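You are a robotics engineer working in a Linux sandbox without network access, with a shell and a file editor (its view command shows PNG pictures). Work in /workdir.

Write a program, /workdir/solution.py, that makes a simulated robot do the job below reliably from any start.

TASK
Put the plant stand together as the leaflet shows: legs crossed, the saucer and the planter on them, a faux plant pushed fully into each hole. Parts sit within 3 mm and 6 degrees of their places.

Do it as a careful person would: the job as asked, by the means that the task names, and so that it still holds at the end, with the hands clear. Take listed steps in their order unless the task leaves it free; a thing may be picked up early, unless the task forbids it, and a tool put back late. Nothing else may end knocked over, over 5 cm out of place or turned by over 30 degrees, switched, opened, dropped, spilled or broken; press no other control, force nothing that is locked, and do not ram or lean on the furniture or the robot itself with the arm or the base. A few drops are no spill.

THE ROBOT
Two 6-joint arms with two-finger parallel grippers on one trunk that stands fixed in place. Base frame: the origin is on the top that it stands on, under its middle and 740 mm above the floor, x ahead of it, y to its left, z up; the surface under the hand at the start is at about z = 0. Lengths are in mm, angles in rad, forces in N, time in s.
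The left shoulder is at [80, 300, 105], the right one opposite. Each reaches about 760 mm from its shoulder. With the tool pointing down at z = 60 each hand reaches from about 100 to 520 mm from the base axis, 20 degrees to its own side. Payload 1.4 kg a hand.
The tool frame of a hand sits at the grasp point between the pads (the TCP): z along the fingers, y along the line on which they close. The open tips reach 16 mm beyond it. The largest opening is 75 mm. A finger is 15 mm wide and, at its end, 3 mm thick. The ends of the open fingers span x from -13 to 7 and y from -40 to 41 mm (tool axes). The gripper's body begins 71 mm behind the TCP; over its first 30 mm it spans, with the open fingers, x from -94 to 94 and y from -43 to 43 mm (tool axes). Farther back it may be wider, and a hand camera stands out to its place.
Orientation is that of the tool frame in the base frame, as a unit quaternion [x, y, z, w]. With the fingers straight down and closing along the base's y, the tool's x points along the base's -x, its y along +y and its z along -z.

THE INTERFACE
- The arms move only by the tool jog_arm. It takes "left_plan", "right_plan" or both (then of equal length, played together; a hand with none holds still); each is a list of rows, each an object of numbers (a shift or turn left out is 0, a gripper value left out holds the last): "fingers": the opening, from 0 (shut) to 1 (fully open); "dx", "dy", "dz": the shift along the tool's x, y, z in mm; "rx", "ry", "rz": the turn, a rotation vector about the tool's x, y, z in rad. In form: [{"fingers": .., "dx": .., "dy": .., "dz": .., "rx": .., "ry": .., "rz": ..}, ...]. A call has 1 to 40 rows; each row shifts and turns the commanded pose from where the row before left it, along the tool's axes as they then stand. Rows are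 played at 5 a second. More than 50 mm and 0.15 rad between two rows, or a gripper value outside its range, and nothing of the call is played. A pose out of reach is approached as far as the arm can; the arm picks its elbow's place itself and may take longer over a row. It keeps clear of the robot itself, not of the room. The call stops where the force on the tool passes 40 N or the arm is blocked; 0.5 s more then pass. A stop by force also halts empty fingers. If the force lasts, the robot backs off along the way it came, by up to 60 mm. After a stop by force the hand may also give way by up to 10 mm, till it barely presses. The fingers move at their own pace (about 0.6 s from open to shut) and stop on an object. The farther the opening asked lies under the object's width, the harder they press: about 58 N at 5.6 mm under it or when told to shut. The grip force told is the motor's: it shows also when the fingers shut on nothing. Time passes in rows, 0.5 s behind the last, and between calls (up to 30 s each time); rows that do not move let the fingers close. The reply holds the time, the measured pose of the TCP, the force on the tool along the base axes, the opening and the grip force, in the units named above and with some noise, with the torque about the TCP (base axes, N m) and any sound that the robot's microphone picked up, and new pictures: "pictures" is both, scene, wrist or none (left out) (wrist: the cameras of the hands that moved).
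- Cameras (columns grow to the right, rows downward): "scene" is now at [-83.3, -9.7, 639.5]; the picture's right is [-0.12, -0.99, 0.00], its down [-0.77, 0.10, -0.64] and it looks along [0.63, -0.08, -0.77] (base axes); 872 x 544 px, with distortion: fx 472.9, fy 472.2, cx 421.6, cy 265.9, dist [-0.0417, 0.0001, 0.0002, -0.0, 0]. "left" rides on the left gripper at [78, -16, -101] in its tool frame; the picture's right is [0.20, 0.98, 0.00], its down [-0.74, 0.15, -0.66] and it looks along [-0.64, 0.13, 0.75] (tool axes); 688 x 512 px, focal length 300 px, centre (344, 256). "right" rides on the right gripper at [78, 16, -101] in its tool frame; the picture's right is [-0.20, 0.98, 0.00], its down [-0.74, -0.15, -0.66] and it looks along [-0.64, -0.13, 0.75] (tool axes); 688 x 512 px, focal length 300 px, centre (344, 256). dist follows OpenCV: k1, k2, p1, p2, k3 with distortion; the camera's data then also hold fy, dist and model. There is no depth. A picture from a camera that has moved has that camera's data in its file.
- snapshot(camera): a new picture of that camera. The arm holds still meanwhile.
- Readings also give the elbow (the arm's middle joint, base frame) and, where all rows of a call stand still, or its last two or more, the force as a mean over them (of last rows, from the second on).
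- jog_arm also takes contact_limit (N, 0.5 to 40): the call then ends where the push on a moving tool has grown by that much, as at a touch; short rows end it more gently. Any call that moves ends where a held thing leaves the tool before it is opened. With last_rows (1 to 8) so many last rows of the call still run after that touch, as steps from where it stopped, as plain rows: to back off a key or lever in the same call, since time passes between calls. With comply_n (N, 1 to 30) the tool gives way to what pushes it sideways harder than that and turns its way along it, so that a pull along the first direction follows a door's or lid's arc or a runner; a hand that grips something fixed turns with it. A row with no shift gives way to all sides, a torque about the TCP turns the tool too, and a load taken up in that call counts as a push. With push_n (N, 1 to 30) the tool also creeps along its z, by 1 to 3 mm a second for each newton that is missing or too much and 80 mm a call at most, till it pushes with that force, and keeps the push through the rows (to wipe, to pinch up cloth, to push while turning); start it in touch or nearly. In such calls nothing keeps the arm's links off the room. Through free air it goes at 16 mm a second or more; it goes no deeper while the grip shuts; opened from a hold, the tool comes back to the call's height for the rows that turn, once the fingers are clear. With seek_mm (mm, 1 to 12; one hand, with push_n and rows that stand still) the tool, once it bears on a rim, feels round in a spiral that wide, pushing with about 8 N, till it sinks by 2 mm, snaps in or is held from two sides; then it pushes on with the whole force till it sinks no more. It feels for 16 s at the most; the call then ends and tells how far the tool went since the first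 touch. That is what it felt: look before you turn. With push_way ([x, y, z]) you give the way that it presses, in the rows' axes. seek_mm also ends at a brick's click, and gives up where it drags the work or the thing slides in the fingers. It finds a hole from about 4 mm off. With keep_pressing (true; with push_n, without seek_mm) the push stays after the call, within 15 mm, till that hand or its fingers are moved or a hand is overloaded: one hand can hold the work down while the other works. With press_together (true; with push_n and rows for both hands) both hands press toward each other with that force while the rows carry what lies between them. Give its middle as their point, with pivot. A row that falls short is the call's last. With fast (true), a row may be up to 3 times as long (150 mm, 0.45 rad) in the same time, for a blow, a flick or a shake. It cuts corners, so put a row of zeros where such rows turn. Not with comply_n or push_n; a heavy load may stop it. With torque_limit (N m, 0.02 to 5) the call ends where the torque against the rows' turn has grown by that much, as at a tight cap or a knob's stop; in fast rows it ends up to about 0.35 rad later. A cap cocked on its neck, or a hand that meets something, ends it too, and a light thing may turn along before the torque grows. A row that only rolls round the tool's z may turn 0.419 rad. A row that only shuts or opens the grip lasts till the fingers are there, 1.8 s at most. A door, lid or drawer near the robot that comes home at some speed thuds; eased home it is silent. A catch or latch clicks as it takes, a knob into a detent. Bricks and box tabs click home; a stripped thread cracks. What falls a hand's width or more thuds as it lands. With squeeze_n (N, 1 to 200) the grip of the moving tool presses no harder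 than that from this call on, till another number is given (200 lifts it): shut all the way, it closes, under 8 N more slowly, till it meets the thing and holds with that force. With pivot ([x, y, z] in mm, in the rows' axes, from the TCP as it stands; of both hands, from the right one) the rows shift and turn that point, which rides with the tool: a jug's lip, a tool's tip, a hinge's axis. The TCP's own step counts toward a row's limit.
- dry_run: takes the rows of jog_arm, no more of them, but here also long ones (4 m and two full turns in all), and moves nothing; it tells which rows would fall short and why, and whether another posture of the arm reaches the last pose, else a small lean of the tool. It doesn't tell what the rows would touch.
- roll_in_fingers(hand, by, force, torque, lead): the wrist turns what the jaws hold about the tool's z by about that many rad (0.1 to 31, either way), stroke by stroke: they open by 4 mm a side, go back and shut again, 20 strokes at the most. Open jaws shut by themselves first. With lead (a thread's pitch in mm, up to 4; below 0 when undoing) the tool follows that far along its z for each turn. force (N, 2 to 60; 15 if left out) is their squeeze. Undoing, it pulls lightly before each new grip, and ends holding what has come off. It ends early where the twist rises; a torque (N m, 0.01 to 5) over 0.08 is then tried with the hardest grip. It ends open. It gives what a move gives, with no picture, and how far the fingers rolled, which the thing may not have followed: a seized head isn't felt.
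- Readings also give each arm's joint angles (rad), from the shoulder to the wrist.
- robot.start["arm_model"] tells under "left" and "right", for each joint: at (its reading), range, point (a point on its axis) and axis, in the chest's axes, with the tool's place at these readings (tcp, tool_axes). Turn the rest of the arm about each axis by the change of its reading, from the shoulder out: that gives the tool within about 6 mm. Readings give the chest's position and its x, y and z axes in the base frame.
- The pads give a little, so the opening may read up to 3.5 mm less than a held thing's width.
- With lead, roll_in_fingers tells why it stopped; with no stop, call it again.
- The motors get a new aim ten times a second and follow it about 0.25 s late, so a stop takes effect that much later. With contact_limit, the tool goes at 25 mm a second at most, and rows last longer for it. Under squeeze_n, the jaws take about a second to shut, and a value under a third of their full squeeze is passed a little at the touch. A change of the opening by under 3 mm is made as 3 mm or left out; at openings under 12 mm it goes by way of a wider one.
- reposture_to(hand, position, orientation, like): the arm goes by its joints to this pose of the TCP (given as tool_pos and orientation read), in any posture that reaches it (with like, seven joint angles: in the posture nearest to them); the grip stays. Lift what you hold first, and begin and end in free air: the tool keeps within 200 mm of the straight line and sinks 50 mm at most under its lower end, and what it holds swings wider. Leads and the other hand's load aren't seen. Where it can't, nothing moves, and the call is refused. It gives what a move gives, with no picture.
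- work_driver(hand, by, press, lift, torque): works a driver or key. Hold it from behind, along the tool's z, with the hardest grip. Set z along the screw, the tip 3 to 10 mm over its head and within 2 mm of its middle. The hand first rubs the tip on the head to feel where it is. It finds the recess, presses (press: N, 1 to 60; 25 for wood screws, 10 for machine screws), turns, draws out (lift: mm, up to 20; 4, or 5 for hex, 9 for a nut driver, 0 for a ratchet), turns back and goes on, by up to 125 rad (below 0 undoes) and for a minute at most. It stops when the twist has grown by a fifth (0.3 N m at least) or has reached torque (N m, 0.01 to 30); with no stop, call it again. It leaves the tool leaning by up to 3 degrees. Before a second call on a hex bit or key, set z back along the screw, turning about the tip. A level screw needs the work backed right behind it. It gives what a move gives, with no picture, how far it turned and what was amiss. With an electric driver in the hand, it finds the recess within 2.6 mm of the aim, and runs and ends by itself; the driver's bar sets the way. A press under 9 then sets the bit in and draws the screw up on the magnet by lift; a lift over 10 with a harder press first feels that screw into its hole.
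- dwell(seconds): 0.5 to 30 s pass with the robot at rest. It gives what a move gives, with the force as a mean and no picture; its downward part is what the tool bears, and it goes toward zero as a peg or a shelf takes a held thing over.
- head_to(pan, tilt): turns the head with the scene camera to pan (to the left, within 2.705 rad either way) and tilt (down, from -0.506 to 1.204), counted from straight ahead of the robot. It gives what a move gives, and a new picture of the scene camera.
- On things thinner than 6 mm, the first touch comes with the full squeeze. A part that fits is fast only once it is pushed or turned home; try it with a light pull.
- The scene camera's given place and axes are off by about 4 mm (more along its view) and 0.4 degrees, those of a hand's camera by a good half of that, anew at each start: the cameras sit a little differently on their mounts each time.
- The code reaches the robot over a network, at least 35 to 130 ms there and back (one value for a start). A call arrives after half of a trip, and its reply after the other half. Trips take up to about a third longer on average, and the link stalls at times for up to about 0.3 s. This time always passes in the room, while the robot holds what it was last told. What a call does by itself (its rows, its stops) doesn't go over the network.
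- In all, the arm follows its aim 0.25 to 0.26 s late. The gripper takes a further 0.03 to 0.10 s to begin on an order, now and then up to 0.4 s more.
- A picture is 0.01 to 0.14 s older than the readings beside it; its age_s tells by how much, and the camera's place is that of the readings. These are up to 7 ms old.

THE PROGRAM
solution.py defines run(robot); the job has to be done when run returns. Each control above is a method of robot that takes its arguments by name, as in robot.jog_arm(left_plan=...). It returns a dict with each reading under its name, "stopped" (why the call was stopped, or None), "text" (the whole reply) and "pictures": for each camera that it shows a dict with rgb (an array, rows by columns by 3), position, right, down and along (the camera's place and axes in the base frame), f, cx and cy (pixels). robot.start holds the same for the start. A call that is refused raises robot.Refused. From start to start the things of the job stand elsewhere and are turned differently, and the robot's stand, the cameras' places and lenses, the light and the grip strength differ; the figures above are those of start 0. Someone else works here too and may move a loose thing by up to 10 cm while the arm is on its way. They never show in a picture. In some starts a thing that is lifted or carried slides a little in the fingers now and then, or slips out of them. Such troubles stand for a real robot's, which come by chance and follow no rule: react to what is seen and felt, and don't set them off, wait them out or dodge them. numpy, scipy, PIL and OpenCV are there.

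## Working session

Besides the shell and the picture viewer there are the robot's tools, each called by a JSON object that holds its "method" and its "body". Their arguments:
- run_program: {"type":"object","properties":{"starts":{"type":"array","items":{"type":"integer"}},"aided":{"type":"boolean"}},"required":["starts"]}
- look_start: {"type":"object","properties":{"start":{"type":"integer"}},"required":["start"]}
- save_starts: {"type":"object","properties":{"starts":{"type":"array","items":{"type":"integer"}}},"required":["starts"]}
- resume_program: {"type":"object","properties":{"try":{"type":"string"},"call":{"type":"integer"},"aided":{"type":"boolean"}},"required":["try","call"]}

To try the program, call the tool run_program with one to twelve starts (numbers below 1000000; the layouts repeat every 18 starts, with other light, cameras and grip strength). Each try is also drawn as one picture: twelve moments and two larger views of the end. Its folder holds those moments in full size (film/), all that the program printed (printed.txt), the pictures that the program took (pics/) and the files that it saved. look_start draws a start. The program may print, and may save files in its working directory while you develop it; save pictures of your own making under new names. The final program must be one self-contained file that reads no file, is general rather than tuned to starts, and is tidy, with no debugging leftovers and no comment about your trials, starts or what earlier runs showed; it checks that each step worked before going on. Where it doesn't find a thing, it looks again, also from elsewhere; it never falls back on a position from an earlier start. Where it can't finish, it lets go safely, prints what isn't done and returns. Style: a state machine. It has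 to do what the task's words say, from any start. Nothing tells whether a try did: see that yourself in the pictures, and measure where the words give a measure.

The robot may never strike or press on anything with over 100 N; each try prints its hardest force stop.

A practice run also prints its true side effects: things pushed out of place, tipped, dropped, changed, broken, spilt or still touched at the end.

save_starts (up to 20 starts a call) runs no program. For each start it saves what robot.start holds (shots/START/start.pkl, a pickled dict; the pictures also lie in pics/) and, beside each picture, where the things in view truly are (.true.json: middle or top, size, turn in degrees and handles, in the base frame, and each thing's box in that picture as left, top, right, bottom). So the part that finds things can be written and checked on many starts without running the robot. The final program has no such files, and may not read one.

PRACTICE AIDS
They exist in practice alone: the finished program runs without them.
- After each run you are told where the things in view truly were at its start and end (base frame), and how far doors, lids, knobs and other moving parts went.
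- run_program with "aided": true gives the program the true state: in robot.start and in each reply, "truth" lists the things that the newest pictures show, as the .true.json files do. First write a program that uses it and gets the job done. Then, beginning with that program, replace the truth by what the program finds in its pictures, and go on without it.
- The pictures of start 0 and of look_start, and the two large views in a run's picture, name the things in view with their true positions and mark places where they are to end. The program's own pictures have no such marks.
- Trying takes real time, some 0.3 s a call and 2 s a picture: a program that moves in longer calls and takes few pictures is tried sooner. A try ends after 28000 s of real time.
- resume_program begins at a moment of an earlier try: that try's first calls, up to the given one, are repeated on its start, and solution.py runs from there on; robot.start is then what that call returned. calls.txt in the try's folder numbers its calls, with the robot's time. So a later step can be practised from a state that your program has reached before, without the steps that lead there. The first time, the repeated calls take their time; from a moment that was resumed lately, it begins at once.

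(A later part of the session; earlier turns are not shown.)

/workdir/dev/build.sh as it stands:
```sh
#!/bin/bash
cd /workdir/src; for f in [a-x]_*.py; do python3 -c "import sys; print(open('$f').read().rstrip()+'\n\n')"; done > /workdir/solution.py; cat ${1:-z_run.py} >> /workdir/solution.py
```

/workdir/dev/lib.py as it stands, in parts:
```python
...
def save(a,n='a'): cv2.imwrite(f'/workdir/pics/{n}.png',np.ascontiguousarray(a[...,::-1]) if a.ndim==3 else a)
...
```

{"method": "run_program", "body": {"starts": [100,101,102,103,104,105,106,107,108,109]}}

```text
start 100: the program ran to its end; ended at 758 s after 369 calls; force stops 0; side effects: none; picture: runs/033_start100/film.png
truly, at the start (base frame, mm): crossing leg frame middle [428.0, -97.0, 69.0], turned 0.0 degrees; gilt saucer middle [288.0, 278.0, 14.0], turned -90.0 degrees; white planter middle [452.0, 378.0, 47.0], turned 36.0 degrees; faux cactus middle [511.0, 55.0, 21.0], turned -24.0 degrees; faux succulent middle [69.0, -93.0, 28.0], turned 105.0 degrees; faux succulent middle [243.0, -143.0, 35.0], turned -53.0 degrees; notched leg frame middle [368.0, 103.0, 69.0], turned -90.0 degrees; planter project board middle [368.0, 103.0, 15.0], turned -90.0 degrees; plant stand leaflet middle [638.0, 362.0, 133.0], turned -90.0 degrees
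truly, at the end (base frame, mm): crossing leg frame middle [367.0, 103.0, 69.0], turned 0.0 degrees; gilt saucer middle [367.0, 102.0, 80.0], turned 175.0 degrees; white planter middle [367.0, 102.0, 117.0], turned 29.0 degrees; faux cactus middle [396.0, 102.0, 171.0], turned 170.0 degrees; faux succulent middle [353.0, 78.0, 151.0], turned 111.0 degrees; faux succulent middle [354.0, 127.0, 151.0], turned -103.0 degrees; notched leg frame middle [368.0, 103.0, 69.0], turned -90.0 degrees; planter project board middle [368.0, 103.0, 15.0], turned -90.0 degrees; plant stand leaflet middle [638.0, 362.0, 133.0], turned -90.0 degrees
approach: no free way for the right arm
The plant stand is put together.

start 101: the program ran to its end; ended at 822 s after 405 calls; force stops 0; side effects: none; picture: runs/033_start101/film.png
truly, at the start (base frame, mm): crossing leg frame middle [428.0, -197.0, 69.0], turned 0.0 degrees; gilt saucer middle [248.0, 176.0, 14.0], turned 81.0 degrees; white planter middle [448.0, 218.0, 47.0], turned -90.0 degrees; faux cactus middle [472.0, -14.0, 21.0], turned 23.0 degrees; faux succulent middle [123.0, -174.0, 29.0], turned 106.0 degrees; faux succulent middle [243.0, -381.0, 29.0], turned 49.0 degrees; plant stand leaflet middle [644.0, 209.0, 133.0], turned -92.0 degrees; notched leg frame middle [368.0, 3.0, 69.0], turned -90.0 degrees; planter project board middle [368.0, 3.0, 15.0], turned -90.0 degrees
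truly, at the end (base frame, mm): crossing leg frame middle [368.0, 3.0, 69.0], turned 0.0 degrees; gilt saucer middle [368.0, 2.0, 80.0], turned 42.0 degrees; white planter middle [368.0, 2.0, 117.0], turned -89.0 degrees; faux cactus middle [396.0, 2.0, 171.0], turned 164.0 degrees; faux succulent middle [354.0, 26.0, 151.0], turned 178.0 degrees; faux succulent middle [355.0, -22.0, 151.0], turned -174.0 degrees; notched leg frame middle [368.0, 3.0, 69.0], turned -90.0 degrees; planter project board middle [368.0, 3.0, 15.0], turned -90.0 degrees
carry: the left arm was stopped: stopped in row 11 (left hand): the held thing left the tool; the commanded pose is now the measured one
The plant stand is put together.

start 102: the program ran to its end; ended at 704 s after 342 calls; force stops 0; side effects: none; picture: runs/033_start102/film.png
truly, at the start (base frame, mm): crossing leg frame middle [428.0, -97.0, 69.0], turned 0.0 degrees; gilt saucer middle [259.0, 291.0, 14.0], turned 15.0 degrees; white planter middle [448.0, 335.0, 47.0], turned 113.0 degrees; faux cactus middle [404.0, -35.0, 21.0], turned -121.0 degrees; faux succulent middle [271.0, -267.0, 29.0], turned 58.0 degrees; faux succulent middle [119.0, -106.0, 29.0], turned 144.0 degrees; notched leg frame middle [368.0, 103.0, 69.0], turned -90.0 degrees; planter project board middle [368.0, 103.0, 15.0], turned -90.0 degrees; plant stand leaflet middle [650.0, 356.0, 133.0], turned -90.0 degrees
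truly, at the end (base frame, mm): crossing leg frame middle [368.0, 103.0, 69.0], turned 0.0 degrees; gilt saucer middle [367.0, 103.0, 80.0], turned 34.0 degrees; white planter middle [367.0, 102.0, 117.0], turned 29.0 degrees; faux cactus middle [395.0, 101.0, 171.0], turned -121.0 degrees; faux succulent middle [353.0, 78.0, 151.0], turned 49.0 degrees; faux succulent middle [354.0, 127.0, 151.0], turned -128.0 degrees; notched leg frame middle [368.0, 103.0, 69.0], turned -90.0 degrees; planter project board middle [368.0, 103.0, 15.0], turned -90.0 degrees; plant stand leaflet middle [650.0, 356.0, 133.0], turned -90.0 degrees
The plant stand is put together.

start 103: the program ran to its end; ended at 854 s after 427 calls; force stops 0; side effects: none; picture: runs/033_start103/film.png
truly, at the start (base frame, mm): crossing leg frame middle [428.0, -97.0, 69.0], turned 0.0 degrees; gilt saucer middle [289.0, 354.0, 14.0], turned 75.0 degrees; white planter middle [433.0, 331.0, 47.0], turned 89.0 degrees; faux cactus middle [307.0, 108.0, 21.0], turned -16.0 degrees; faux succulent middle [144.0, -159.0, 29.0], turned -74.0 degrees; faux succulent middle [110.0, -73.0, 29.0], turned -101.0 degrees; notched leg frame middle [368.0, 103.0, 69.0], turned -90.0 degrees; planter project board middle [368.0, 103.0, 15.0], turned -90.0 degrees; plant stand leaflet middle [642.0, 348.0, 133.0], turned -91.0 degrees
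truly, at the end (base frame, mm): crossing leg frame middle [368.0, 104.0, 69.0], turned 0.0 degrees; gilt saucer middle [368.0, 103.0, 80.0], turned 65.0 degrees; white planter middle [369.0, 103.0, 117.0], turned 31.0 degrees; faux cactus middle [397.0, 104.0, 171.0], turned -107.0 degrees; faux succulent middle [354.0, 127.0, 151.0], turned -9.0 degrees; faux succulent middle [355.0, 78.0, 151.0], turned 179.0 degrees; notched leg frame middle [368.0, 103.0, 69.0], turned -90.0 degrees; planter project board middle [368.0, 103.0, 15.0], turned -90.0 degrees; plant stand leaflet middle [642.0, 348.0, 133.0], turned -91.0 degrees
approach: the cactus is not where it was
The plant stand is put together.

start 104: the program ran to its end; ended at 757 s after 387 calls; force stops 0; side effects: none; picture: runs/033_start104/film.png
truly, at the start (base frame, mm): crossing leg frame middle [428.0, -97.0, 69.0], turned 0.0 degrees; gilt saucer middle [271.0, 289.0, 14.0], turned -109.0 degrees; white planter middle [448.0, 359.0, 47.0], turned -118.0 degrees; faux cactus middle [417.0, 15.0, 21.0], turned 120.0 degrees; faux succulent middle [255.0, -285.0, 29.0], turned 53.0 degrees; faux succulent middle [178.0, -167.0, 29.0], turned -23.0 degrees; notched leg frame middle [368.0, 103.0, 69.0], turned -90.0 degrees; planter project board middle [368.0, 103.0, 15.0], turned -90.0 degrees; plant stand leaflet middle [646.0, 402.0, 133.0], turned -91.0 degrees
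truly, at the end (base frame, mm): crossing leg frame middle [368.0, 103.0, 69.0], turned 0.0 degrees; gilt saucer middle [368.0, 104.0, 80.0], turned -167.0 degrees; white planter middle [368.0, 104.0, 117.0], turned 150.0 degrees; faux cactus middle [396.0, 103.0, 171.0], turned 148.0 degrees; faux succulent middle [354.0, 80.0, 151.0], turned 161.0 degrees; faux succulent middle [355.0, 128.0, 151.0], turned 6.0 degrees; notched leg frame middle [368.0, 103.0, 69.0], turned -90.0 degrees; planter project board middle [368.0, 103.0, 15.0], turned -90.0 degrees; plant stand leaflet middle [646.0, 402.0, 133.0], turned -91.0 degrees
The plant stand is put together.

start 105: the program ran to its end; ended at 776 s after 375 calls; force stops 0; side effects: none; picture: runs/033_start105/film.png
truly, at the start (base frame, mm): crossing leg frame middle [428.0, -147.0, 69.0], turned 0.0 degrees; gilt saucer middle [244.0, 238.0, 14.0], turned -96.0 degrees; white planter middle [439.0, 305.0, 47.0], turned 135.0 degrees; faux cactus middle [463.0, 37.0, 21.0], turned 125.0 degrees; faux succulent middle [154.0, -156.0, 29.0], turned -64.0 degrees; faux succulent middle [227.0, -253.0, 29.0], turned -180.0 degrees; plant stand leaflet middle [641.0, 280.0, 133.0], turned -91.0 degrees; notched leg frame middle [368.0, 53.0, 69.0], turned -90.0 degrees; planter project board middle [368.0, 53.0, 15.0], turned -90.0 degrees
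truly, at the end (base frame, mm): crossing leg frame middle [367.0, 53.0, 69.0], turned 0.0 degrees; gilt saucer middle [368.0, 54.0, 80.0], turned -44.0 degrees; white planter middle [367.0, 53.0, 117.0], turned 150.0 degrees; faux cactus middle [394.0, 53.0, 171.0], turned -4.0 degrees; faux succulent middle [353.0, 77.0, 151.0], turned -11.0 degrees; faux succulent middle [353.0, 29.0, 151.0], turned -96.0 degrees; notched leg frame middle [368.0, 53.0, 69.0], turned -90.0 degrees; plant stand leaflet middle [641.0, 280.0, 133.0], turned -91.0 degrees; planter project board middle [368.0, 53.0, 15.0], turned -90.0 degrees
The plant stand is put together.

start 106: the program ran to its end; ended at 990 s after 497 calls; force stops 0; side effects: none; picture: runs/033_start106/film.png
truly, at the start (base frame, mm): crossing leg frame middle [428.0, -97.0, 69.0], turned 0.0 degrees; gilt saucer middle [280.0, 332.0, 14.0], turned -119.0 degrees; white planter middle [446.0, 391.0, 47.0], turned -105.0 degrees; faux cactus middle [284.0, 78.0, 21.0], turned 48.0 degrees; faux succulent middle [208.0, -84.0, 29.0], turned -144.0 degrees; faux succulent middle [231.0, -181.0, 35.0], turned 25.0 degrees; notched leg frame middle [368.0, 103.0, 69.0], turned -90.0 degrees; plant stand leaflet middle [636.0, 349.0, 133.0], turned -90.0 degrees; planter project board middle [368.0, 103.0, 15.0], turned -90.0 degrees
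truly, at the end (base frame, mm): crossing leg frame middle [369.0, 103.0, 69.0], turned 1.0 degrees; gilt saucer middle [369.0, 104.0, 80.0], turned 169.0 degrees; white planter middle [370.0, 104.0, 117.0], turned 149.0 degrees; faux cactus middle [398.0, 103.0, 171.0], turned 82.0 degrees; faux succulent middle [356.0, 128.0, 151.0], turned -117.0 degrees; faux succulent middle [355.0, 80.0, 151.0], turned 89.0 degrees; notched leg frame middle [369.0, 104.0, 69.0], turned 90.0 degrees; planter project board middle [368.0, 103.0, 15.0], turned -90.0 degrees; plant stand leaflet middle [636.0, 349.0, 133.0], turned -90.0 degrees
approach: the cactus is not where it was
carry: the notched leg frame is not where it was
The plant stand is put together.

start 107: the program ran to its end; ended at 747 s after 384 calls; force stops 0; side effects: none; picture: runs/033_start107/film.png
truly, at the start (base frame, mm): crossing leg frame middle [428.0, -97.0, 69.0], turned 0.0 degrees; gilt saucer middle [308.0, 318.0, 14.0], turned -175.0 degrees; white planter middle [448.0, 318.0, 47.0], turned -90.0 degrees; faux cactus middle [429.0, 110.0, 21.0], turned 146.0 degrees; faux succulent middle [135.0, -107.0, 29.0], turned -140.0 degrees; faux succulent middle [179.0, -216.0, 29.0], turned -75.0 degrees; notched leg frame middle [368.0, 103.0, 69.0], turned -90.0 degrees; plant stand leaflet middle [641.0, 324.0, 133.0], turned -93.0 degrees; planter project board middle [368.0, 103.0, 15.0], turned -90.0 degrees
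truly, at the end (base frame, mm): crossing leg frame middle [367.0, 103.0, 69.0], turned 0.0 degrees; gilt saucer middle [367.0, 104.0, 80.0], turned 106.0 degrees; white planter middle [366.0, 103.0, 117.0], turned -93.0 degrees; faux cactus middle [394.0, 101.0, 171.0], turned -13.0 degrees; faux succulent middle [351.0, 80.0, 151.0], turned 147.0 degrees; faux succulent middle [354.0, 128.0, 151.0], turned -27.0 degrees; notched leg frame middle [368.0, 103.0, 69.0], turned -90.0 degrees; planter project board middle [368.0, 103.0, 15.0], turned -90.0 degrees; plant stand leaflet middle [641.0, 324.0, 133.0], turned -93.0 degrees
The plant stand is put together.

start 108: the program ran to its end; ended at 796 s after 413 calls; force stops 0; side effects: none; picture: runs/033_start108/film.png
truly, at the start (base frame, mm): crossing leg frame middle [428.0, -197.0, 69.0], turned 0.0 degrees; gilt saucer middle [266.0, 264.0, 14.0], turned 158.0 degrees; white planter middle [435.0, 290.0, 47.0], turned 170.0 degrees; faux cactus middle [436.0, 11.0, 21.0], turned 13.0 degrees; faux succulent middle [256.0, -356.0, 29.0], turned 55.0 degrees; faux succulent middle [124.0, -200.0, 29.0], turned 85.0 degrees; plant stand leaflet middle [638.0, 262.0, 133.0], turned -90.0 degrees; notched leg frame middle [368.0, 3.0, 69.0], turned -90.0 degrees; planter project board middle [368.0, 3.0, 15.0], turned -90.0 degrees
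truly, at the end (base frame, mm): crossing leg frame middle [367.0, 3.0, 69.0], turned 0.0 degrees; gilt saucer middle [368.0, 2.0, 80.0], turned 111.0 degrees; white planter middle [367.0, 2.0, 117.0], turned 151.0 degrees; faux cactus middle [396.0, 3.0, 171.0], turned 53.0 degrees; faux succulent middle [354.0, -22.0, 151.0], turned -173.0 degrees; faux succulent middle [353.0, 26.0, 151.0], turned 152.0 degrees; notched leg frame middle [368.0, 3.0, 69.0], turned -90.0 degrees; plant stand leaflet middle [638.0, 262.0, 133.0], turned -90.0 degrees; planter project board middle [368.0, 3.0, 15.0], turned -90.0 degrees
The plant stand is put together.

start 109: the program ran to its end; ended at 677 s after 337 calls; force stops 0; side effects: none; picture: runs/033_start109/film.png
truly, at the start (base frame, mm): crossing leg frame middle [428.0, -97.0, 69.0], turned 0.0 degrees; gilt saucer middle [243.0, 322.0, 14.0], turned 142.0 degrees; white planter middle [449.0, 359.0, 47.0], turned 60.0 degrees; faux cactus middle [506.0, -32.0, 21.0], turned -53.0 degrees; faux succulent middle [103.0, -88.0, 29.0], turned -120.0 degrees; faux succulent middle [157.0, -196.0, 29.0], turned 52.0 degrees; notched leg frame middle [368.0, 103.0, 69.0], turned -90.0 degrees; planter project board middle [368.0, 103.0, 15.0], turned -90.0 degrees; plant stand leaflet middle [647.0, 370.0, 133.0], turned -90.0 degrees
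truly, at the end (base frame, mm): crossing leg frame middle [368.0, 104.0, 69.0], turned 0.0 degrees; gilt saucer middle [367.0, 103.0, 80.0], turned 46.0 degrees; white planter middle [368.0, 103.0, 117.0], turned 30.0 degrees; faux cactus middle [396.0, 102.0, 171.0], turned 74.0 degrees; faux succulent middle [354.0, 79.0, 151.0], turned 166.0 degrees; faux succulent middle [354.0, 127.0, 151.0], turned 99.0 degrees; notched leg frame middle [368.0, 104.0, 69.0], turned -90.0 degrees; planter project board middle [368.0, 103.0, 15.0], turned -90.0 degrees; plant stand leaflet middle [647.0, 370.0, 133.0], turned -90.0 degrees
The plant stand is put together.
```

View /workdir/runs/033_start106/film.png

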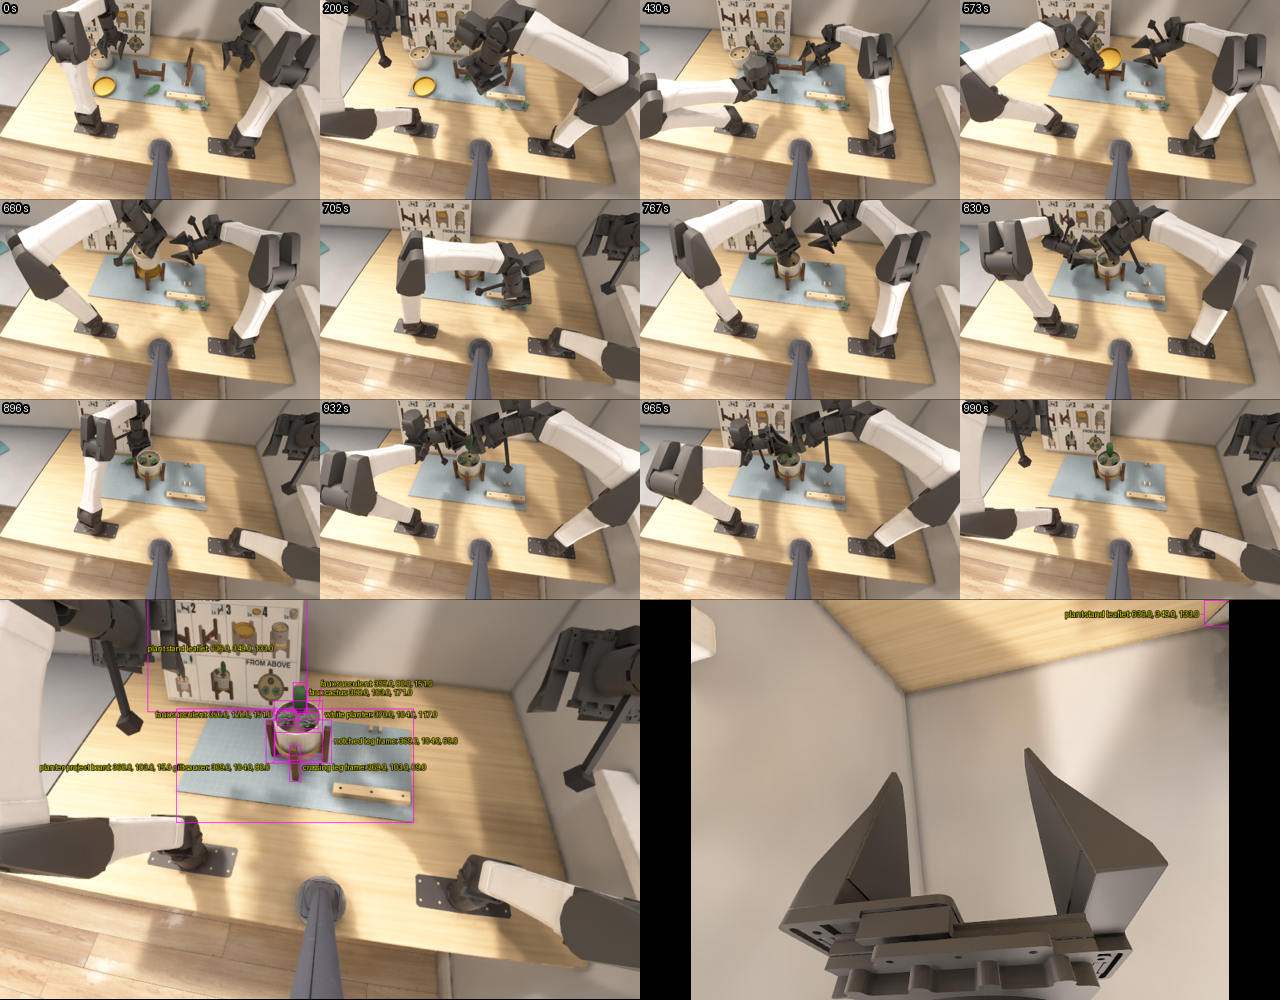

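```bash
cd /workdir/runs/033_start106; ls; ls pics | wc -l; ls pics | grep png | sed -n 15,75p | tr '\n' ' '; sed -n 38,125p calls.txt | cut -c1-200
```

```text
calls.txt
film
film.png
pics
printed.txt
solution.py
454
042_right.png 044_right.png 047_right.png 050_right.png 053_scene.png 057_right.png 059_scene.png 066_left.png 070_left.png 072_left.png 073_scene.png 077_right.png 079_right.png 082_right.png 083_scene.png 085_scene.png 089_left.png 090_scene.png 092_left.png 093_scene.png 103_left.png 104_scene.png 112_left.png 113_scene.png 116_left.png 117_scene.png 119_left.png 120_scene.png 134_left.png 135_scene.png 139_left.png 139_right.png 140_scene.png 148_right.png 150_right.png 152_right.png 153_scene.png 155_scene.png 156_left.png 157_scene.png 164_left.png 165_scene.png 168_left.png 169_scene.png 171_left.png 172_scene.png 181_left.png 182_scene.png 185_left.png 185_right.png 186_scene.png 188_left.png 188_right.png 189_scene.png 197_left.png 197_right.png 198_scene.png 201_left.png 201_right.png 202_scene.png 206_left.png 38 105.1 s jog_arm
39 105.1 s snapshot
40 134.1 s jog_arm
41 141.1 s jog_arm
42 141.8 s jog_arm
43 141.9 s snapshot
44 144.1 s dwell
45 146.8 s jog_arm
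46 153.2 s jog_arm
47 155.6 s jog_arm
48 160.1 s jog_arm
49 160.9 s jog_arm
50 169.7 s jog_arm
51 170.4 s jog_arm
52 171.2 s jog_arm
53 174.2 s jog_arm
54 174.9 s jog_arm
55 175.0 s snapshot
56 182.6 s jog_arm
57 187.6 s jog_arm
58 188.3 s jog_arm
59 192.0 s jog_arm
60 192.8 s jog_arm
61 198.8 s jog_arm
62 199.5 s jog_arm
63 199.6 s snapshot
64 205.4 s jog_arm
65 205.5 s snapshot
66 213.0 s jog_arm
67 219.1 s jog_arm
68 219.8 s jog_arm
69 219.9 s snapshot
70 222.6 s jog_arm
71 223.3 s jog_arm
72 223.4 s snapshot
73 224.9 s jog_arm
74 227.0 s jog_arm
75 228.4 s jog_arm
76 229.7 s jog_arm
77 231.1 s jog_arm
78 234.2 s jog_arm
79 237.6 s jog_arm
80 239.6 s jog_arm
81 240.3 s jog_arm
82 240.4 s snapshot
83 251.6 s jog_arm
84 254.4 s jog_arm
85 256.6 s jog_arm
86 258.9 s jog_arm
87 261.1 s jog_arm
88 264.2 s jog_arm
89 265.0 s jog_arm
90 265.0 s snapshot
91 268.2 s jog_arm
92 272.8 s jog_arm
93 273.6 s jog_arm
94 273.6 s snapshot
95 276.2 s jog_arm
96 277.0 s jog_arm
97 277.0 s snapshot
98 279.0 s jog_arm
99 280.5 s jog_arm
100 281.8 s jog_arm
101 283.2 s jog_arm
102 285.1 s jog_arm
103 286.5 s jog_arm
104 287.4 s jog_arm
105 288.8 s jog_arm
106 289.8 s jog_arm
107 290.9 s jog_arm
108 293.3 s jog_arm
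109 295.8 s jog_arm
110 296.6 s jog_arm
111 296.6 s snapshot
112 300.5 s jog_arm
113 303.9 s jog_arm
114 309.1 s jog_arm
115 309.9 s jog_arm
116 310.0 s snapshot
117 312.5 s dwell
118 315.9 s jog_arm
119 318.8 s jog_arm
120 323.2 s jog_arm
121 328.2 s jog_arm
122 332.6 s jog_arm
123 333.3 s jog_arm
124 337.1 s jog_arm
125 337.9 s jog_arm
```

```bash
cd /workdir/runs/033_start106/pics; python - <<'E'
from PIL import Image,ImageDraw
names='116_left 117_scene 119_left 120_scene 134_left 135_scene 139_left 139_right 140_scene'.split()
W=Image.new('RGB',(3*620,3*420))
for k,n in enumerate(names):
    im=Image.open(n+'.png').convert('RGB'); im.thumbnail((620,420)); ImageDraw.Draw(im).text((5,5),n,fill=(255,0,0)); W.paste(im,(k%3*620,k//3*420))
W.save('/workdir/dev/m106.png')
E
cat ../printed.txt
```

```text
approach: the cactus is not where it was
carry: the notched leg frame is not where it was
The plant stand is put together.
```

View /workdir/dev/m106.png

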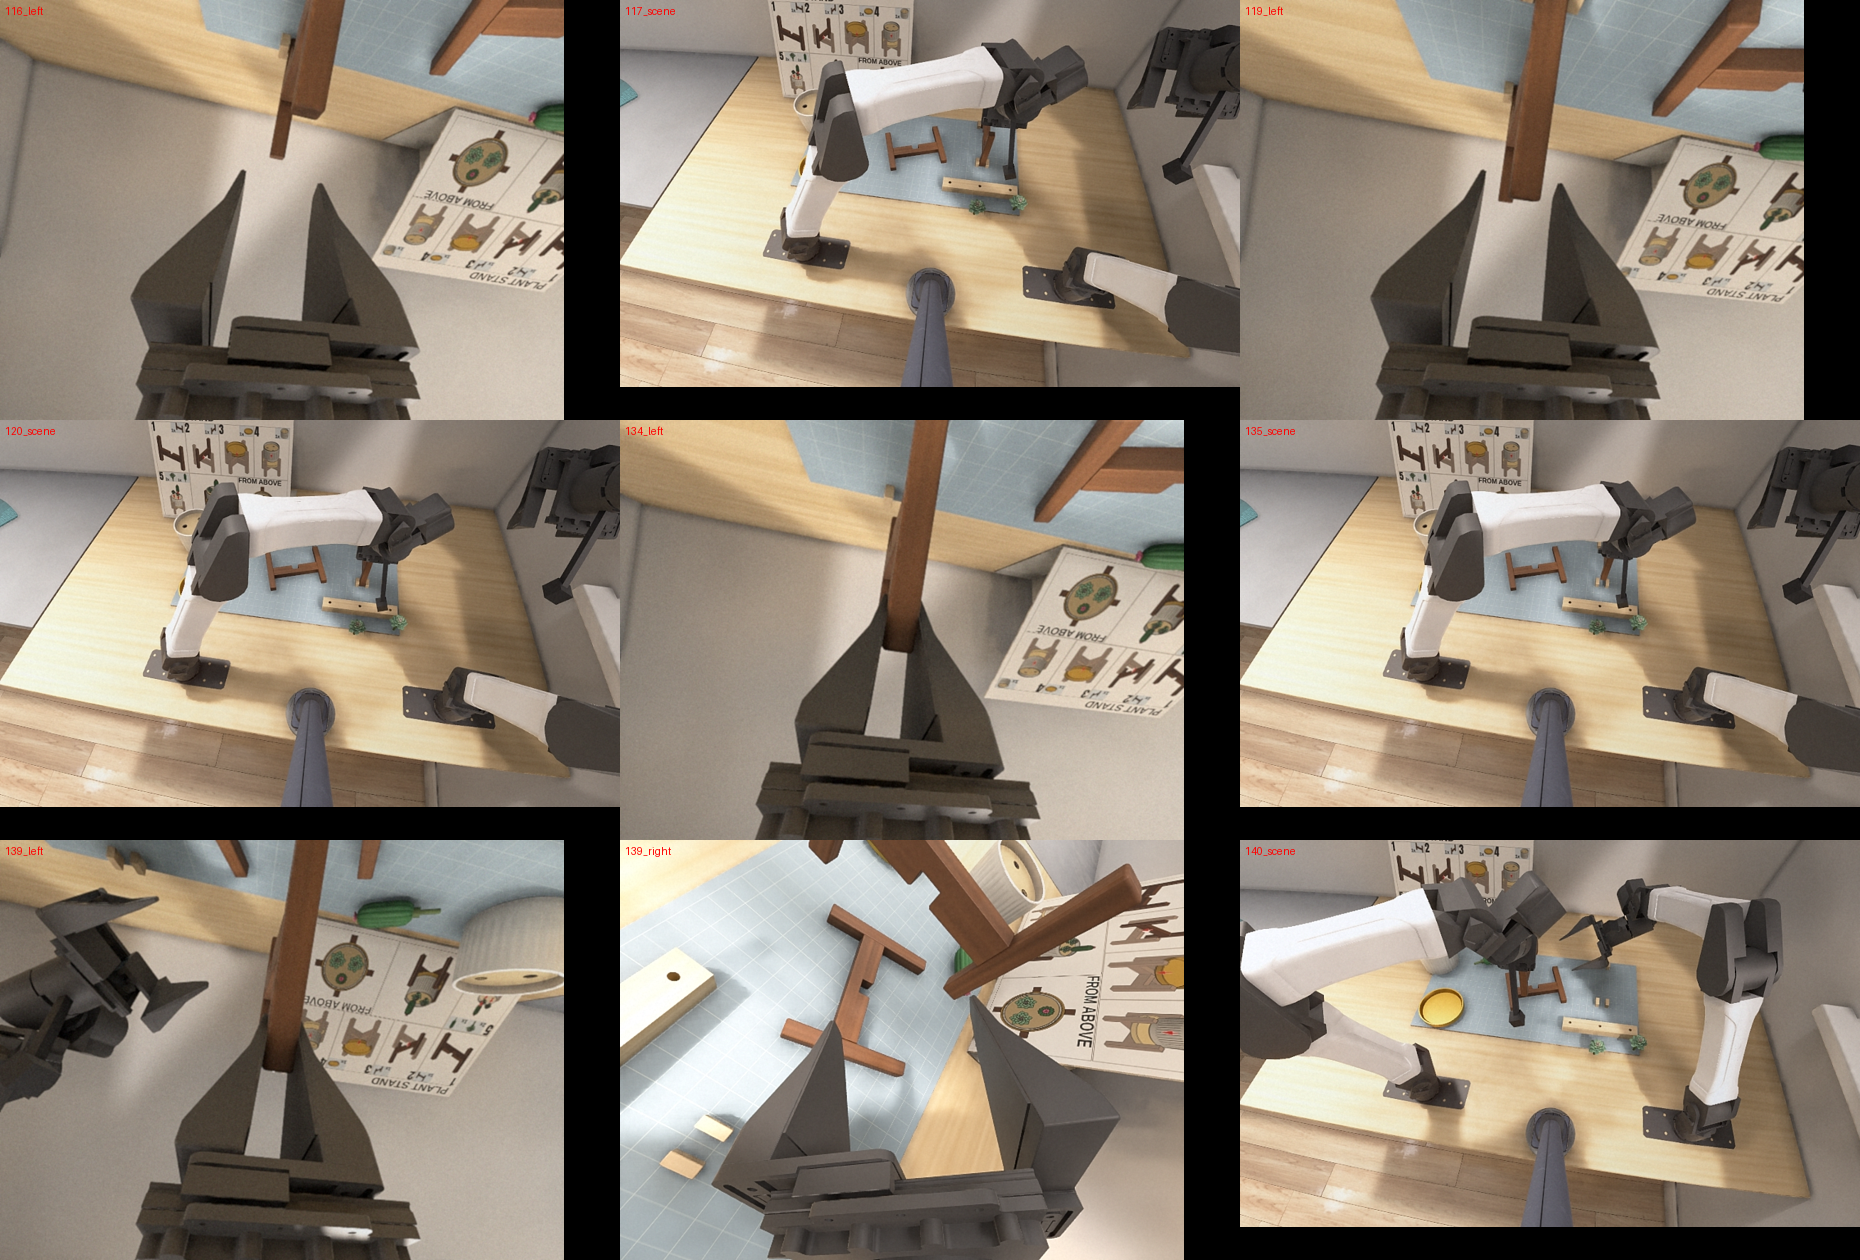

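```bash
cd /workdir/runs/033_start106/pics; ls | grep png | head -16 | tr '\n' ' '; python - <<'E'
from PIL import Image,ImageDraw
names='053_scene 057_right 059_scene 073_scene 085_scene 089_left 090_scene 092_left 093_scene 103_left 104_scene 113_scene'.split()
W=Image.new('RGB',(4*520,3*380))
for k,n in enumerate(names):
    im=Image.open(n+'.png').convert('RGB'); im.thumbnail((520,380)); ImageDraw.Draw(im).text((5,5),n,fill=(255,0,0)); W.paste(im,(k%4*520,k//4*380))
W.save('/workdir/dev/m106.png')
E
```

```text
000_left.png 000_right.png 000_scene.png 010_left.png 013_left.png 016_left.png 018_left.png 021_left.png 023_left.png 026_left.png 029_left.png 033_right.png 036_right.png 039_right.png 042_right.png 044_right.png 
```

View /workdir/dev/m106.png

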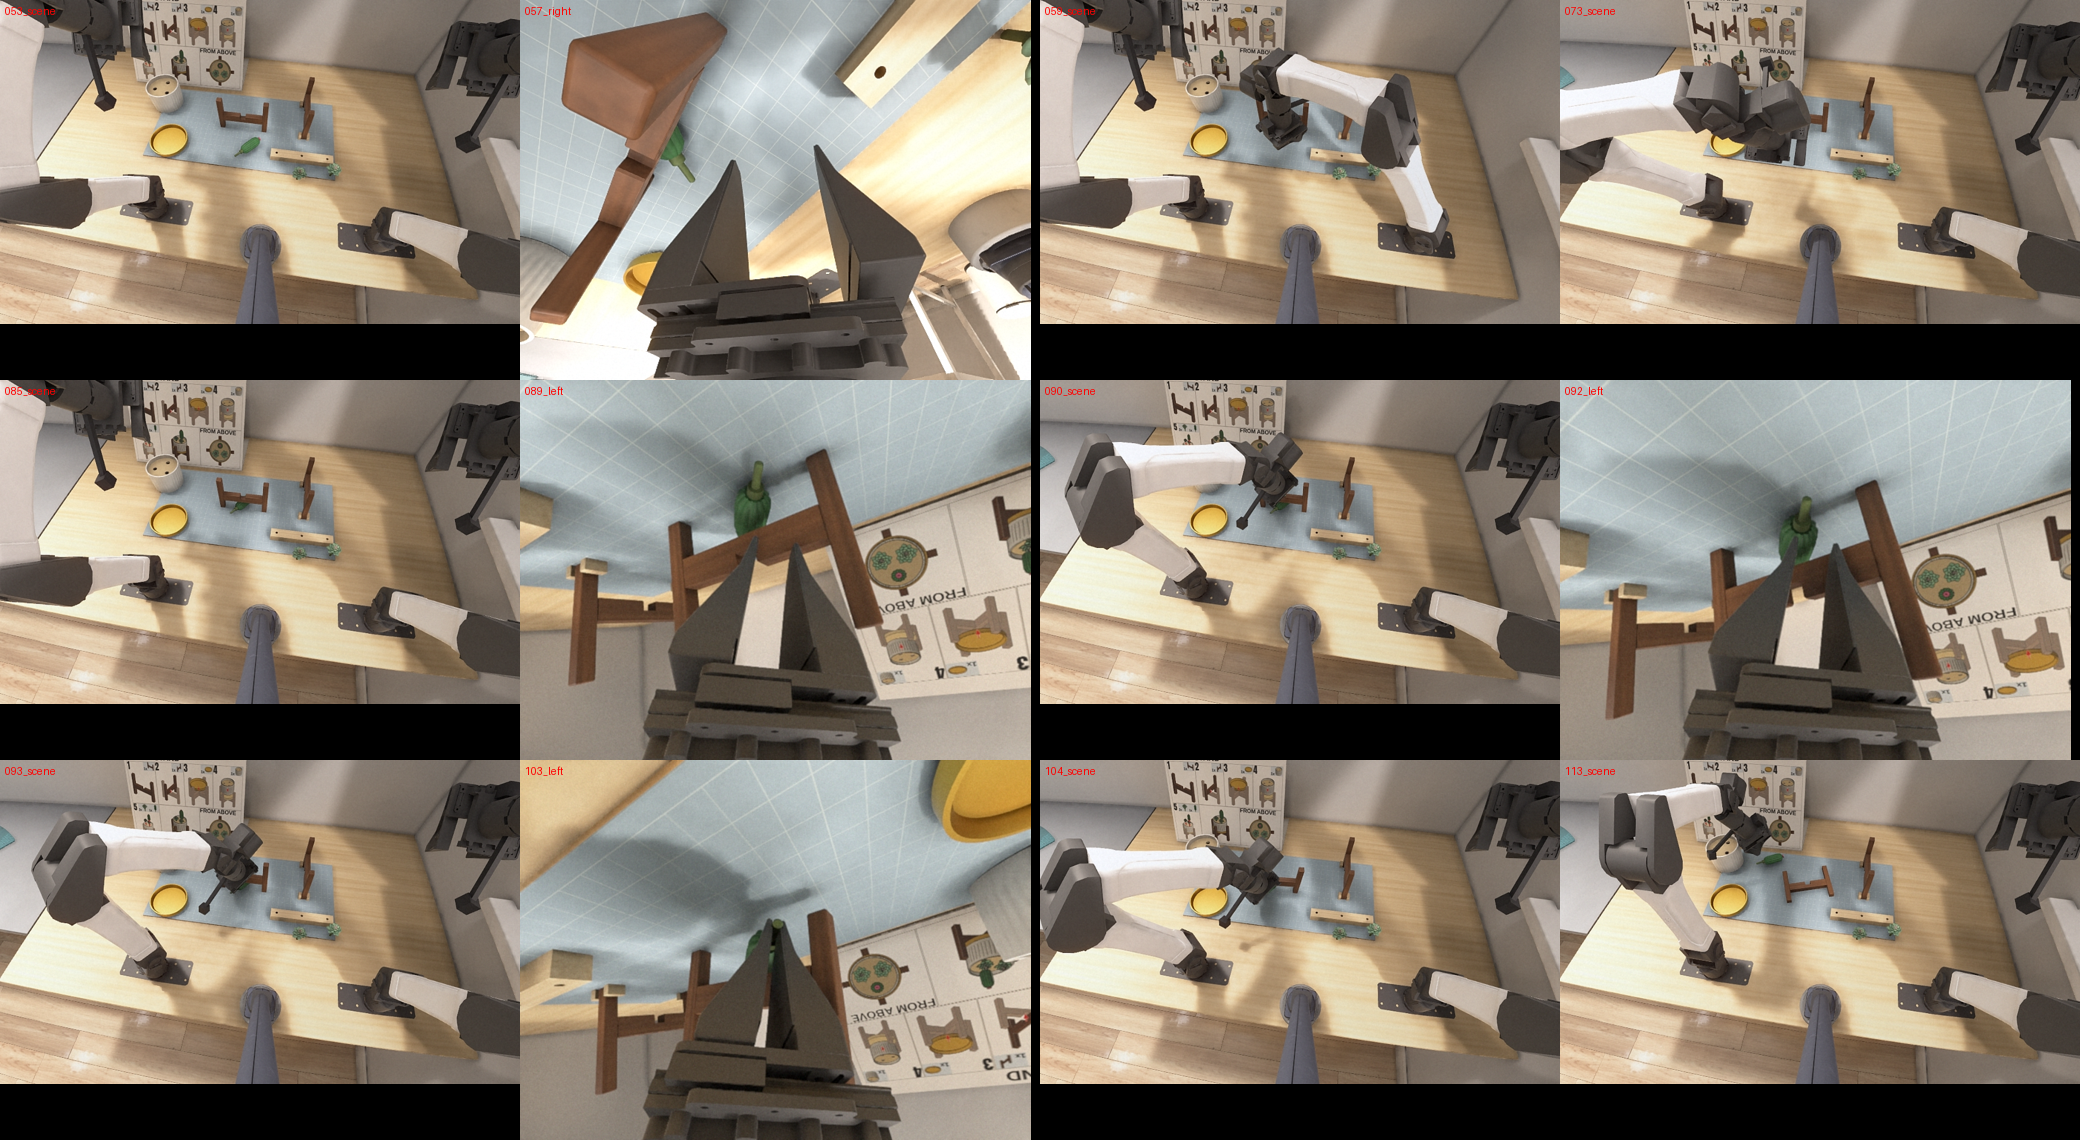

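```bash
cd /workdir/dev; ./build.sh ../dev/logrun.py; ls *.py | tr '\n' ' '; cat sim.py
```

```text
brief.py c1.py c2.py cal.py cal2.py cam.py col.py d1.py d2.py devbase.py dropper.py droprun.py e1.py e10.py e11.py e12.py e13.py e14.py e15.py e2.py e3.py e4.py e5.py e6.py e7.py e8.py e9.py ed.py fake.py final_a.py fing.py fixloc.py grid.py h0.py h1.py h2.py h3.py h4.py h5.py h6.py h7.py kin.py lib.py logrun.py mc.py p2.py p3.py p4.py p5.py p6.py plane.py plot.py r1.py r2.py r3.py r4.py r5.py r6.py r7.py r8.py r9.py s1.py sheet.py sim.py t1.py t2.py t3.py t4.py t5.py t6.py t7.py v1.py v2.py v3.py v4.py v5.py v6.py v7.py v9.py w1.py w2.py x1.py x1r.py """Kinematic dry run of the state machine on the true layouts: ideal arm, perfect sight."""
from lib import *
class R:
    class Refused(Exception): pass
    def dwell(s,**k): return None
class Dry(Builder):
    def __init__(s,n):
        T=truth(n); mat=[t for t in T if 'board' in t['name']][0]['centre']
        st=pickle.load(open(f'/workdir/shots/{n}/start.pkl','rb'))
        Planner.__init__(s,R(),shift(-mat[0],-mat[1],-6),st); s.calibrated=True; s.surveys=s.seatings=0; s.log=[]
        tr=[from_truth(t,mat) for t in T if t['name'] in KINDS]
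        if n==7: t=Thing(SUCCULENT); t.T=shift(-214.6,-251.5,-6); tr.append(t)
        for t in s.things:
            k=[u for u in tr if u.kind is t.kind][0]; tr.remove(k); t.T=k.T
        for a in s.arms: a.read=a.sent=np.array([0.1*SIDE[a.hand],-0.45,-0.1,-0.25,0,0]); a.adrift=False
    def take(s,r): pass
    def start(s): return s.choose
    def follow(s,arm,path,pace,free=True): arm.read=arm.sent=np.array(path[-1])
    def settle(s,arm,goal,point=None,allowed=None,tries=0): arm.read=arm.sent=arm.model.solve(goal); return np.zeros(6)
    def press(s,*a): pass
    def shove(s,*a): pass
    def grip(s,arm,w,f=0): arm.width=w or s.thing.kind.widths[s.hold]
    def look(s,*a): return [View.__new__(View)]
    def update(s,v,needed=()):
        for t in s.things: t.match=1
    def seat(s):
        s.settle(s.arm,s.target()); return s.release
    def approach(s):
        k=s.thing.kind; G=s.where(s.thing)@s.grasp; g=k.grasps[s.hold]
        s.log.append(f'{k.name[:4]}{s.thing.hole if s.thing.hole else ""}:{s.arm.hand[0].upper()} {np.arccos(-g[2,2])/DEG:.0f}/{np.arccos(-G[2,2])/DEG:.0f}'); return super().approach()
    def best_pick(s,*a):
        r=super().best_pick(*a); s.cost=r[0]; return r
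    def take_hold(s): s.log[-1]+=f' c{s.cost:.1f} p{s.arm.model.solve(raised(s.arm.T,s.height))[2]-LOW[2]:.2f}'; return super().take_hold()
    def carry(s):
        m=s.arm.model; s.log[-1]+=f' e{m.solve(raised(s.goal,s.thing.kind.rise))[2]-LOW[2]:.2f}'; return super().carry()
    def park(s): r=super().park(); s.log.append(f'PARK{s.thing.T[:2,3].round()}'); return r
    def offer(s): r=super().offer(); T=s.where(s.thing); s.log.append(f'OFFER{T[:3,3].round()} t{tilt(T)/DEG:.0f}'); return r
    def viewpoint(s,*a):
        r=super().viewpoint(*a)
        if not r: s.log.append('NOVIEW')
        return r
if __name__=='__main__':
  for n in eval(sys.argv[1]):
    t0=time.time(); d=Dry(n); d.run(); print(n,' | '.join(d.log),f'{time.time()-t0:.0f}s',flush=True)
```

{"method": "run_program", "body": {"starts": [106]}}

```text
start 106: the program ran to its end; ended at 769 s after 401 calls; force stops 0; side effects: none; picture: runs/034_start106/film.png
truly, at the start (base frame, mm): crossing leg frame middle [428.0, -97.0, 69.0], turned 0.0 degrees; gilt saucer middle [280.0, 332.0, 14.0], turned -119.0 degrees; white planter middle [446.0, 391.0, 47.0], turned -105.0 degrees; faux cactus middle [284.0, 78.0, 21.0], turned 48.0 degrees; faux succulent middle [208.0, -84.0, 29.0], turned -144.0 degrees; faux succulent middle [231.0, -181.0, 35.0], turned 25.0 degrees; notched leg frame middle [368.0, 103.0, 69.0], turned -90.0 degrees; plant stand leaflet middle [636.0, 349.0, 133.0], turned -90.0 degrees; planter project board middle [368.0, 103.0, 15.0], turned -90.0 degrees
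truly, at the end (base frame, mm): crossing leg frame middle [368.0, 103.0, 69.0], turned 1.0 degrees; gilt saucer middle [368.0, 102.0, 80.0], turned -170.0 degrees; white planter middle [368.0, 101.0, 117.0], turned 149.0 degrees; faux cactus middle [396.0, 100.0, 171.0], turned 179.0 degrees; faux succulent middle [355.0, 125.0, 151.0], turned -117.0 degrees; faux succulent middle [354.0, 77.0, 151.0], turned 86.0 degrees; notched leg frame middle [368.0, 103.0, 69.0], turned -90.0 degrees; planter project board middle [368.0, 103.0, 15.0], turned -90.0 degrees; plant stand leaflet middle [636.0, 349.0, 133.0], turned -90.0 degrees
approach: the hand does not get to the cactus
The plant stand is put together.
```

```bash
cd /workdir/runs; ls -d 03[3-9]*; md5sum ../solution.py ../dev/final_a.py; sed -n 1,45p 034_start106/log.txt | cut -c1-260; tail -32 034_start106/log.txt | cut -c1-300
```

```text
033_start100
033_start101
033_start102
033_start103
033_start104
033_start105
033_start106
033_start107
033_start108
033_start109
034_start106
268d96c297483e865e26e5e3f3384fce  ../solution.py
d2016323b79710fff302149a6d241d80  ../dev/final_a.py
start 0s call0
learn 9s call4
  located notc [ 0.4  0.1 62.6] t0 | cros [  60.4 -200.1   62. ] t0 | sauc [-87.6 228.8   8.9] t1 | plan [ 78.2 287.9  41. ] t1 | succ [-159.8 -187.5   22.9] t1 | succ [-136.6 -284.8   28.7] t0 | cact [-83.4 -25.   14.6] t90
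choose 105s call39
approach 105s call39 cact r w75.1 
  look0 call43 rs 88 0 70 73 55 57 82 cact [-83.4 -25.3  14.6] t89.2
  look1 call46 rs 88 0 75 75 0 52 78 cact [-83.5 -25.2  14.6] t89.3
  settle [ 0.3  0.1 -0.6  1.1  1.1 -0.5] 4 [-0.2  0.1 -0.2  0.6 -0.7 -0.4]
  settle [ 0.7 -0.2 -0.1  2.3  3.9  0.9] 3 [-0.2  0.6 -0.1 -0.1  0.4  0.7]
take_hold 152s call54 cact r w48.1 
decide 158s call56 cact r w28.1 
  look2 call58 rs 84 0 74 72 0 58 73 cact [-84.2 -26.   32.5] t89.4
park 159s call58 cact r w28.1 
  settle [ 0.1 -0.5  0.   0.6 -1.1  1.2] 0 [ 0.1 -0.5  0.   0.6 -1.1  1.2]
  look3 call67 rs 85 88 66 71 0 79 79 cact [  23.  -278.2   13.6] t88.8
choose 188s call67 cact r w40.9 [278.8 150.4  88.8]
approach 188s call67 cros l w75.1 
  look4 call73 ls 89 85 0 38 0 80 0 cros [  60.1 -200.    62. ] t0.2
  look5 call76 ls 91 87 0 71 0 80 68 cros [  60.7 -199.9   62. ] t0.3
  settle [-1.  -0.5  0.3  2.   3.   9.4] 3 [-0.7  0.8 -0.3 -0.5  0.1  1.7]
  settle [0.1 0.1 0.2 1.  3.  0.9] 1 [-0.6  0.7 -0.1 -0.5  0.5  0.1]
take_hold 213s call81 cros l w40.0 
decide 218s call83 cros l w15.4 
  look6 call85 ls 91 84 0 64 0 80 68 cros [  58.8 -196.4   82.7] t1.5
carry 219s call85 cros l w15.4 
  look7 call89 lrs 91 82 73 60 20 78 0 cros [ -3.6   0.4 153.3] t0.1 | notc [ 0.4 -0.3 62.7] t0.1
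align 235s call90 cros l w15.4 [ 2.2 43.8  4.2]
  look8 call92 lrs 91 86 67 76 33 78 0 cros [ -0.1  -0.7 105.9] t4.1 | notc [ 0.4  0.1 62.5] t0.0
  settle [ 0.9  0.5  0.5  0.5  0.5 -8.7] 6 [ 0.1 -0.6 -0.1  0.1  0.3  1.5]
  look9 call100 lrs 88 88 67 70 33 79 0 cros [ 0.4 -0.6 95.7] t2.9 | notc [ 0.6  0.2 62.5] t0.0
lower 245s call100 cros l w15.4 [ 0.8 33.2  2.9]
mesh 248s call101 cros l w15.4 [ 0.6 17.   0.6]
  look10 call104 lrs 90 87 73 69 20 77 0 cros [ 0.7  0.3 72.4] t1.3 | notc [ 0.3  0.2 62.3] t0.1
back_off 250s call104 cros l w15.4 [0.4 9.9 1.4]
align 260s call106 cros l w15.4 [ 1.7 34.5  3.3]
  look11 call108 lrs 94 88 63 65 0 78 77 cros [ 2.   0.6 97. ] t3.2 | notc [ 0.5 -0.2 62.4] t0.1
  settle [ 0.4 -0.4 -0.2 -1.4 -1.2  0.2] 2 [ 0.5 -0.4  0.2 -0.4  0.  -1.5]
  look12 call112 lrs 92 87 65 64 0 80 77 cros [ 1.2 -0.4 98.5] t3.3 | notc [ 0.3 -0.4 62.6] t0.1
lower 265s call112 cros l w15.4 [ 0.9 36.   3.3]
mesh 268s call113 cros l w15.4 [ 0.8 18.2  0.8]
  look13 call116 lrs 89 86 62 67 0 79 76 cros [ 0.6  0.3 70.6] t1.9 | notc [ 0.1  0.2 62.4] t0.1
lower 270s call116 cros l w15.4 [0.5 8.1 1.9]
seat 274s call117 cros l w15.4 [1.3 0.4 0.2]
  press 3 [ 0.1  0.2  0.1  0.3  0.8 -0.2]
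  look14 call123 lrs 92 87 57 58 0 78 76 cros [ 1.8  0.7 62.8] t0.1 | notc [ 2.2  0.4 62.7] t1.6
  look55 call348 rls 79 80 64 80 84 73 81 cact [ 27.8  -2.7 216.2] t1.9 | plan [  1.4  -0.9 110.2] t0.8
  offset [-0.6  0.4]
align 697s call349 cact r w28.1 [ 2.3 30.7  1.3]
  look56 call351 rls 78 79 63 83 83 74 79 cact [ 27.5  -2.5 195.3] t1.4 | plan [  1.3  -0.9 110.3] t0.8
  offset [-0.4  0.3]
  settle [-0.1 -0.3  0.4 -1.1  0.7  1.1] 3 [-1.1 -0.3  0.2 -0.7  0.3  0.2]
  look57 call356 rls 79 82 58 81 86 80 81 cact [ 27.   -3.  195.7] t1.8 | plan [ -0.8  -2.2 110.1] t0.8
  offset [1.5 1.2]
  settle [-1.1 -0.2 -1.4 -2.6 -1.5  0.5] 1 [ 0.1 -0.6 -1.2 -0.4  0.8 -0.3]
  look58 call359 rls 79 82 63 82 84 74 82 cact [ 25.   -4.3 196.3] t0.9 | plan [ -0.9  -2.  110.1] t0.8
  offset [1.5 1.3]
lower 706s call359 cact r w28.1 [ 2.7 31.4  1.1]
seat 713s call361 cact r w28.1 [1.2 1.3 1.3]
  press 12 [ 0.7  0.3  0.   0.1  0.5 -0.9]
  look59 call367 rls 83 81 65 76 84 81 62 cact [ 27.9  -3.3 164.9] t0.7 | plan [ -1.   -2.4 110.2] t0.8
  offset [1.4 1.6]
centre 720s call367 cact r w28.1 
  shove [1.4 1.6] lean81 0.9:0.6 1.2:0.6 1.4:0.8 1.7:0.7 1.9:0.9 2.1:1.0 2.4:1.1 2.6:0.9 2.9:1.1 3.1:3.8 0.0:3.5 [3.7 1.5 0.5] [ 0.9 -1.6  0.2]
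  look60 call380 rls 85 79 62 75 84 80 62 cact [ 29.2  -2.1 165.1] t2.3 | plan [  2.1  -1.4 110.1] t0.7
  offset [-1.5  0.7]
  shove [-1.5  0.7] lean81 0.9:2.2 0.0:1.9 [-2.9 -2.   0. ] [-0.3  0.6  0. ]
  look61 call384 rls 82 79 67 74 82 83 57 cact [ 27.   -3.9 165.3] t2.2 | plan [ -0.   -2.7 110.2] t0.7
  offset [0.8 1.7]
  shove [0.8 1.7] lean81 1.0:0.1 1.2:0.1 1.4:0.2 1.7:0.0 1.9:0.2 2.2:2.3 0.0:1.5 [1.5 0.9 2.6] [ 0.6 -1.1  0.1]
  look62 call393 rls 82 80 68 84 82 79 57 cact [ 27.8  -4.  168.3] t2.3 | plan [  1.   -2.4 110.3] t0.8
  offset [-0.3  1.5]
release 744s call393 cact r w28.1 [1.6 3.3 3. ]
  look63 call398 rls 79 80 68 78 83 80 71 cact [ 29.1  -3.1 164.7] t0.1 | plan [  1.4  -2.5 110.2] t0.8
  offset [-0.4  1.7]
choose 754s call398 cact r w41.2 [0.5 0.3 0.8]
finish 754s call398 cact r w41.2 
END 769.2 [('notc', array([0.6, 0.2, 1. ])), ('cros', array([1.3, 0.8, 1.5])), ('sauc', array([1.3, 0.1, 0.7])), ('plan', array([1.7, 0.3, 1.1])), ('succ', array([0.8, 0.5, 0.8])), ('succ', array([0.5, 0.2, 1.1])), ('cact', array([0.5, 0.3, 0.8]))]
```

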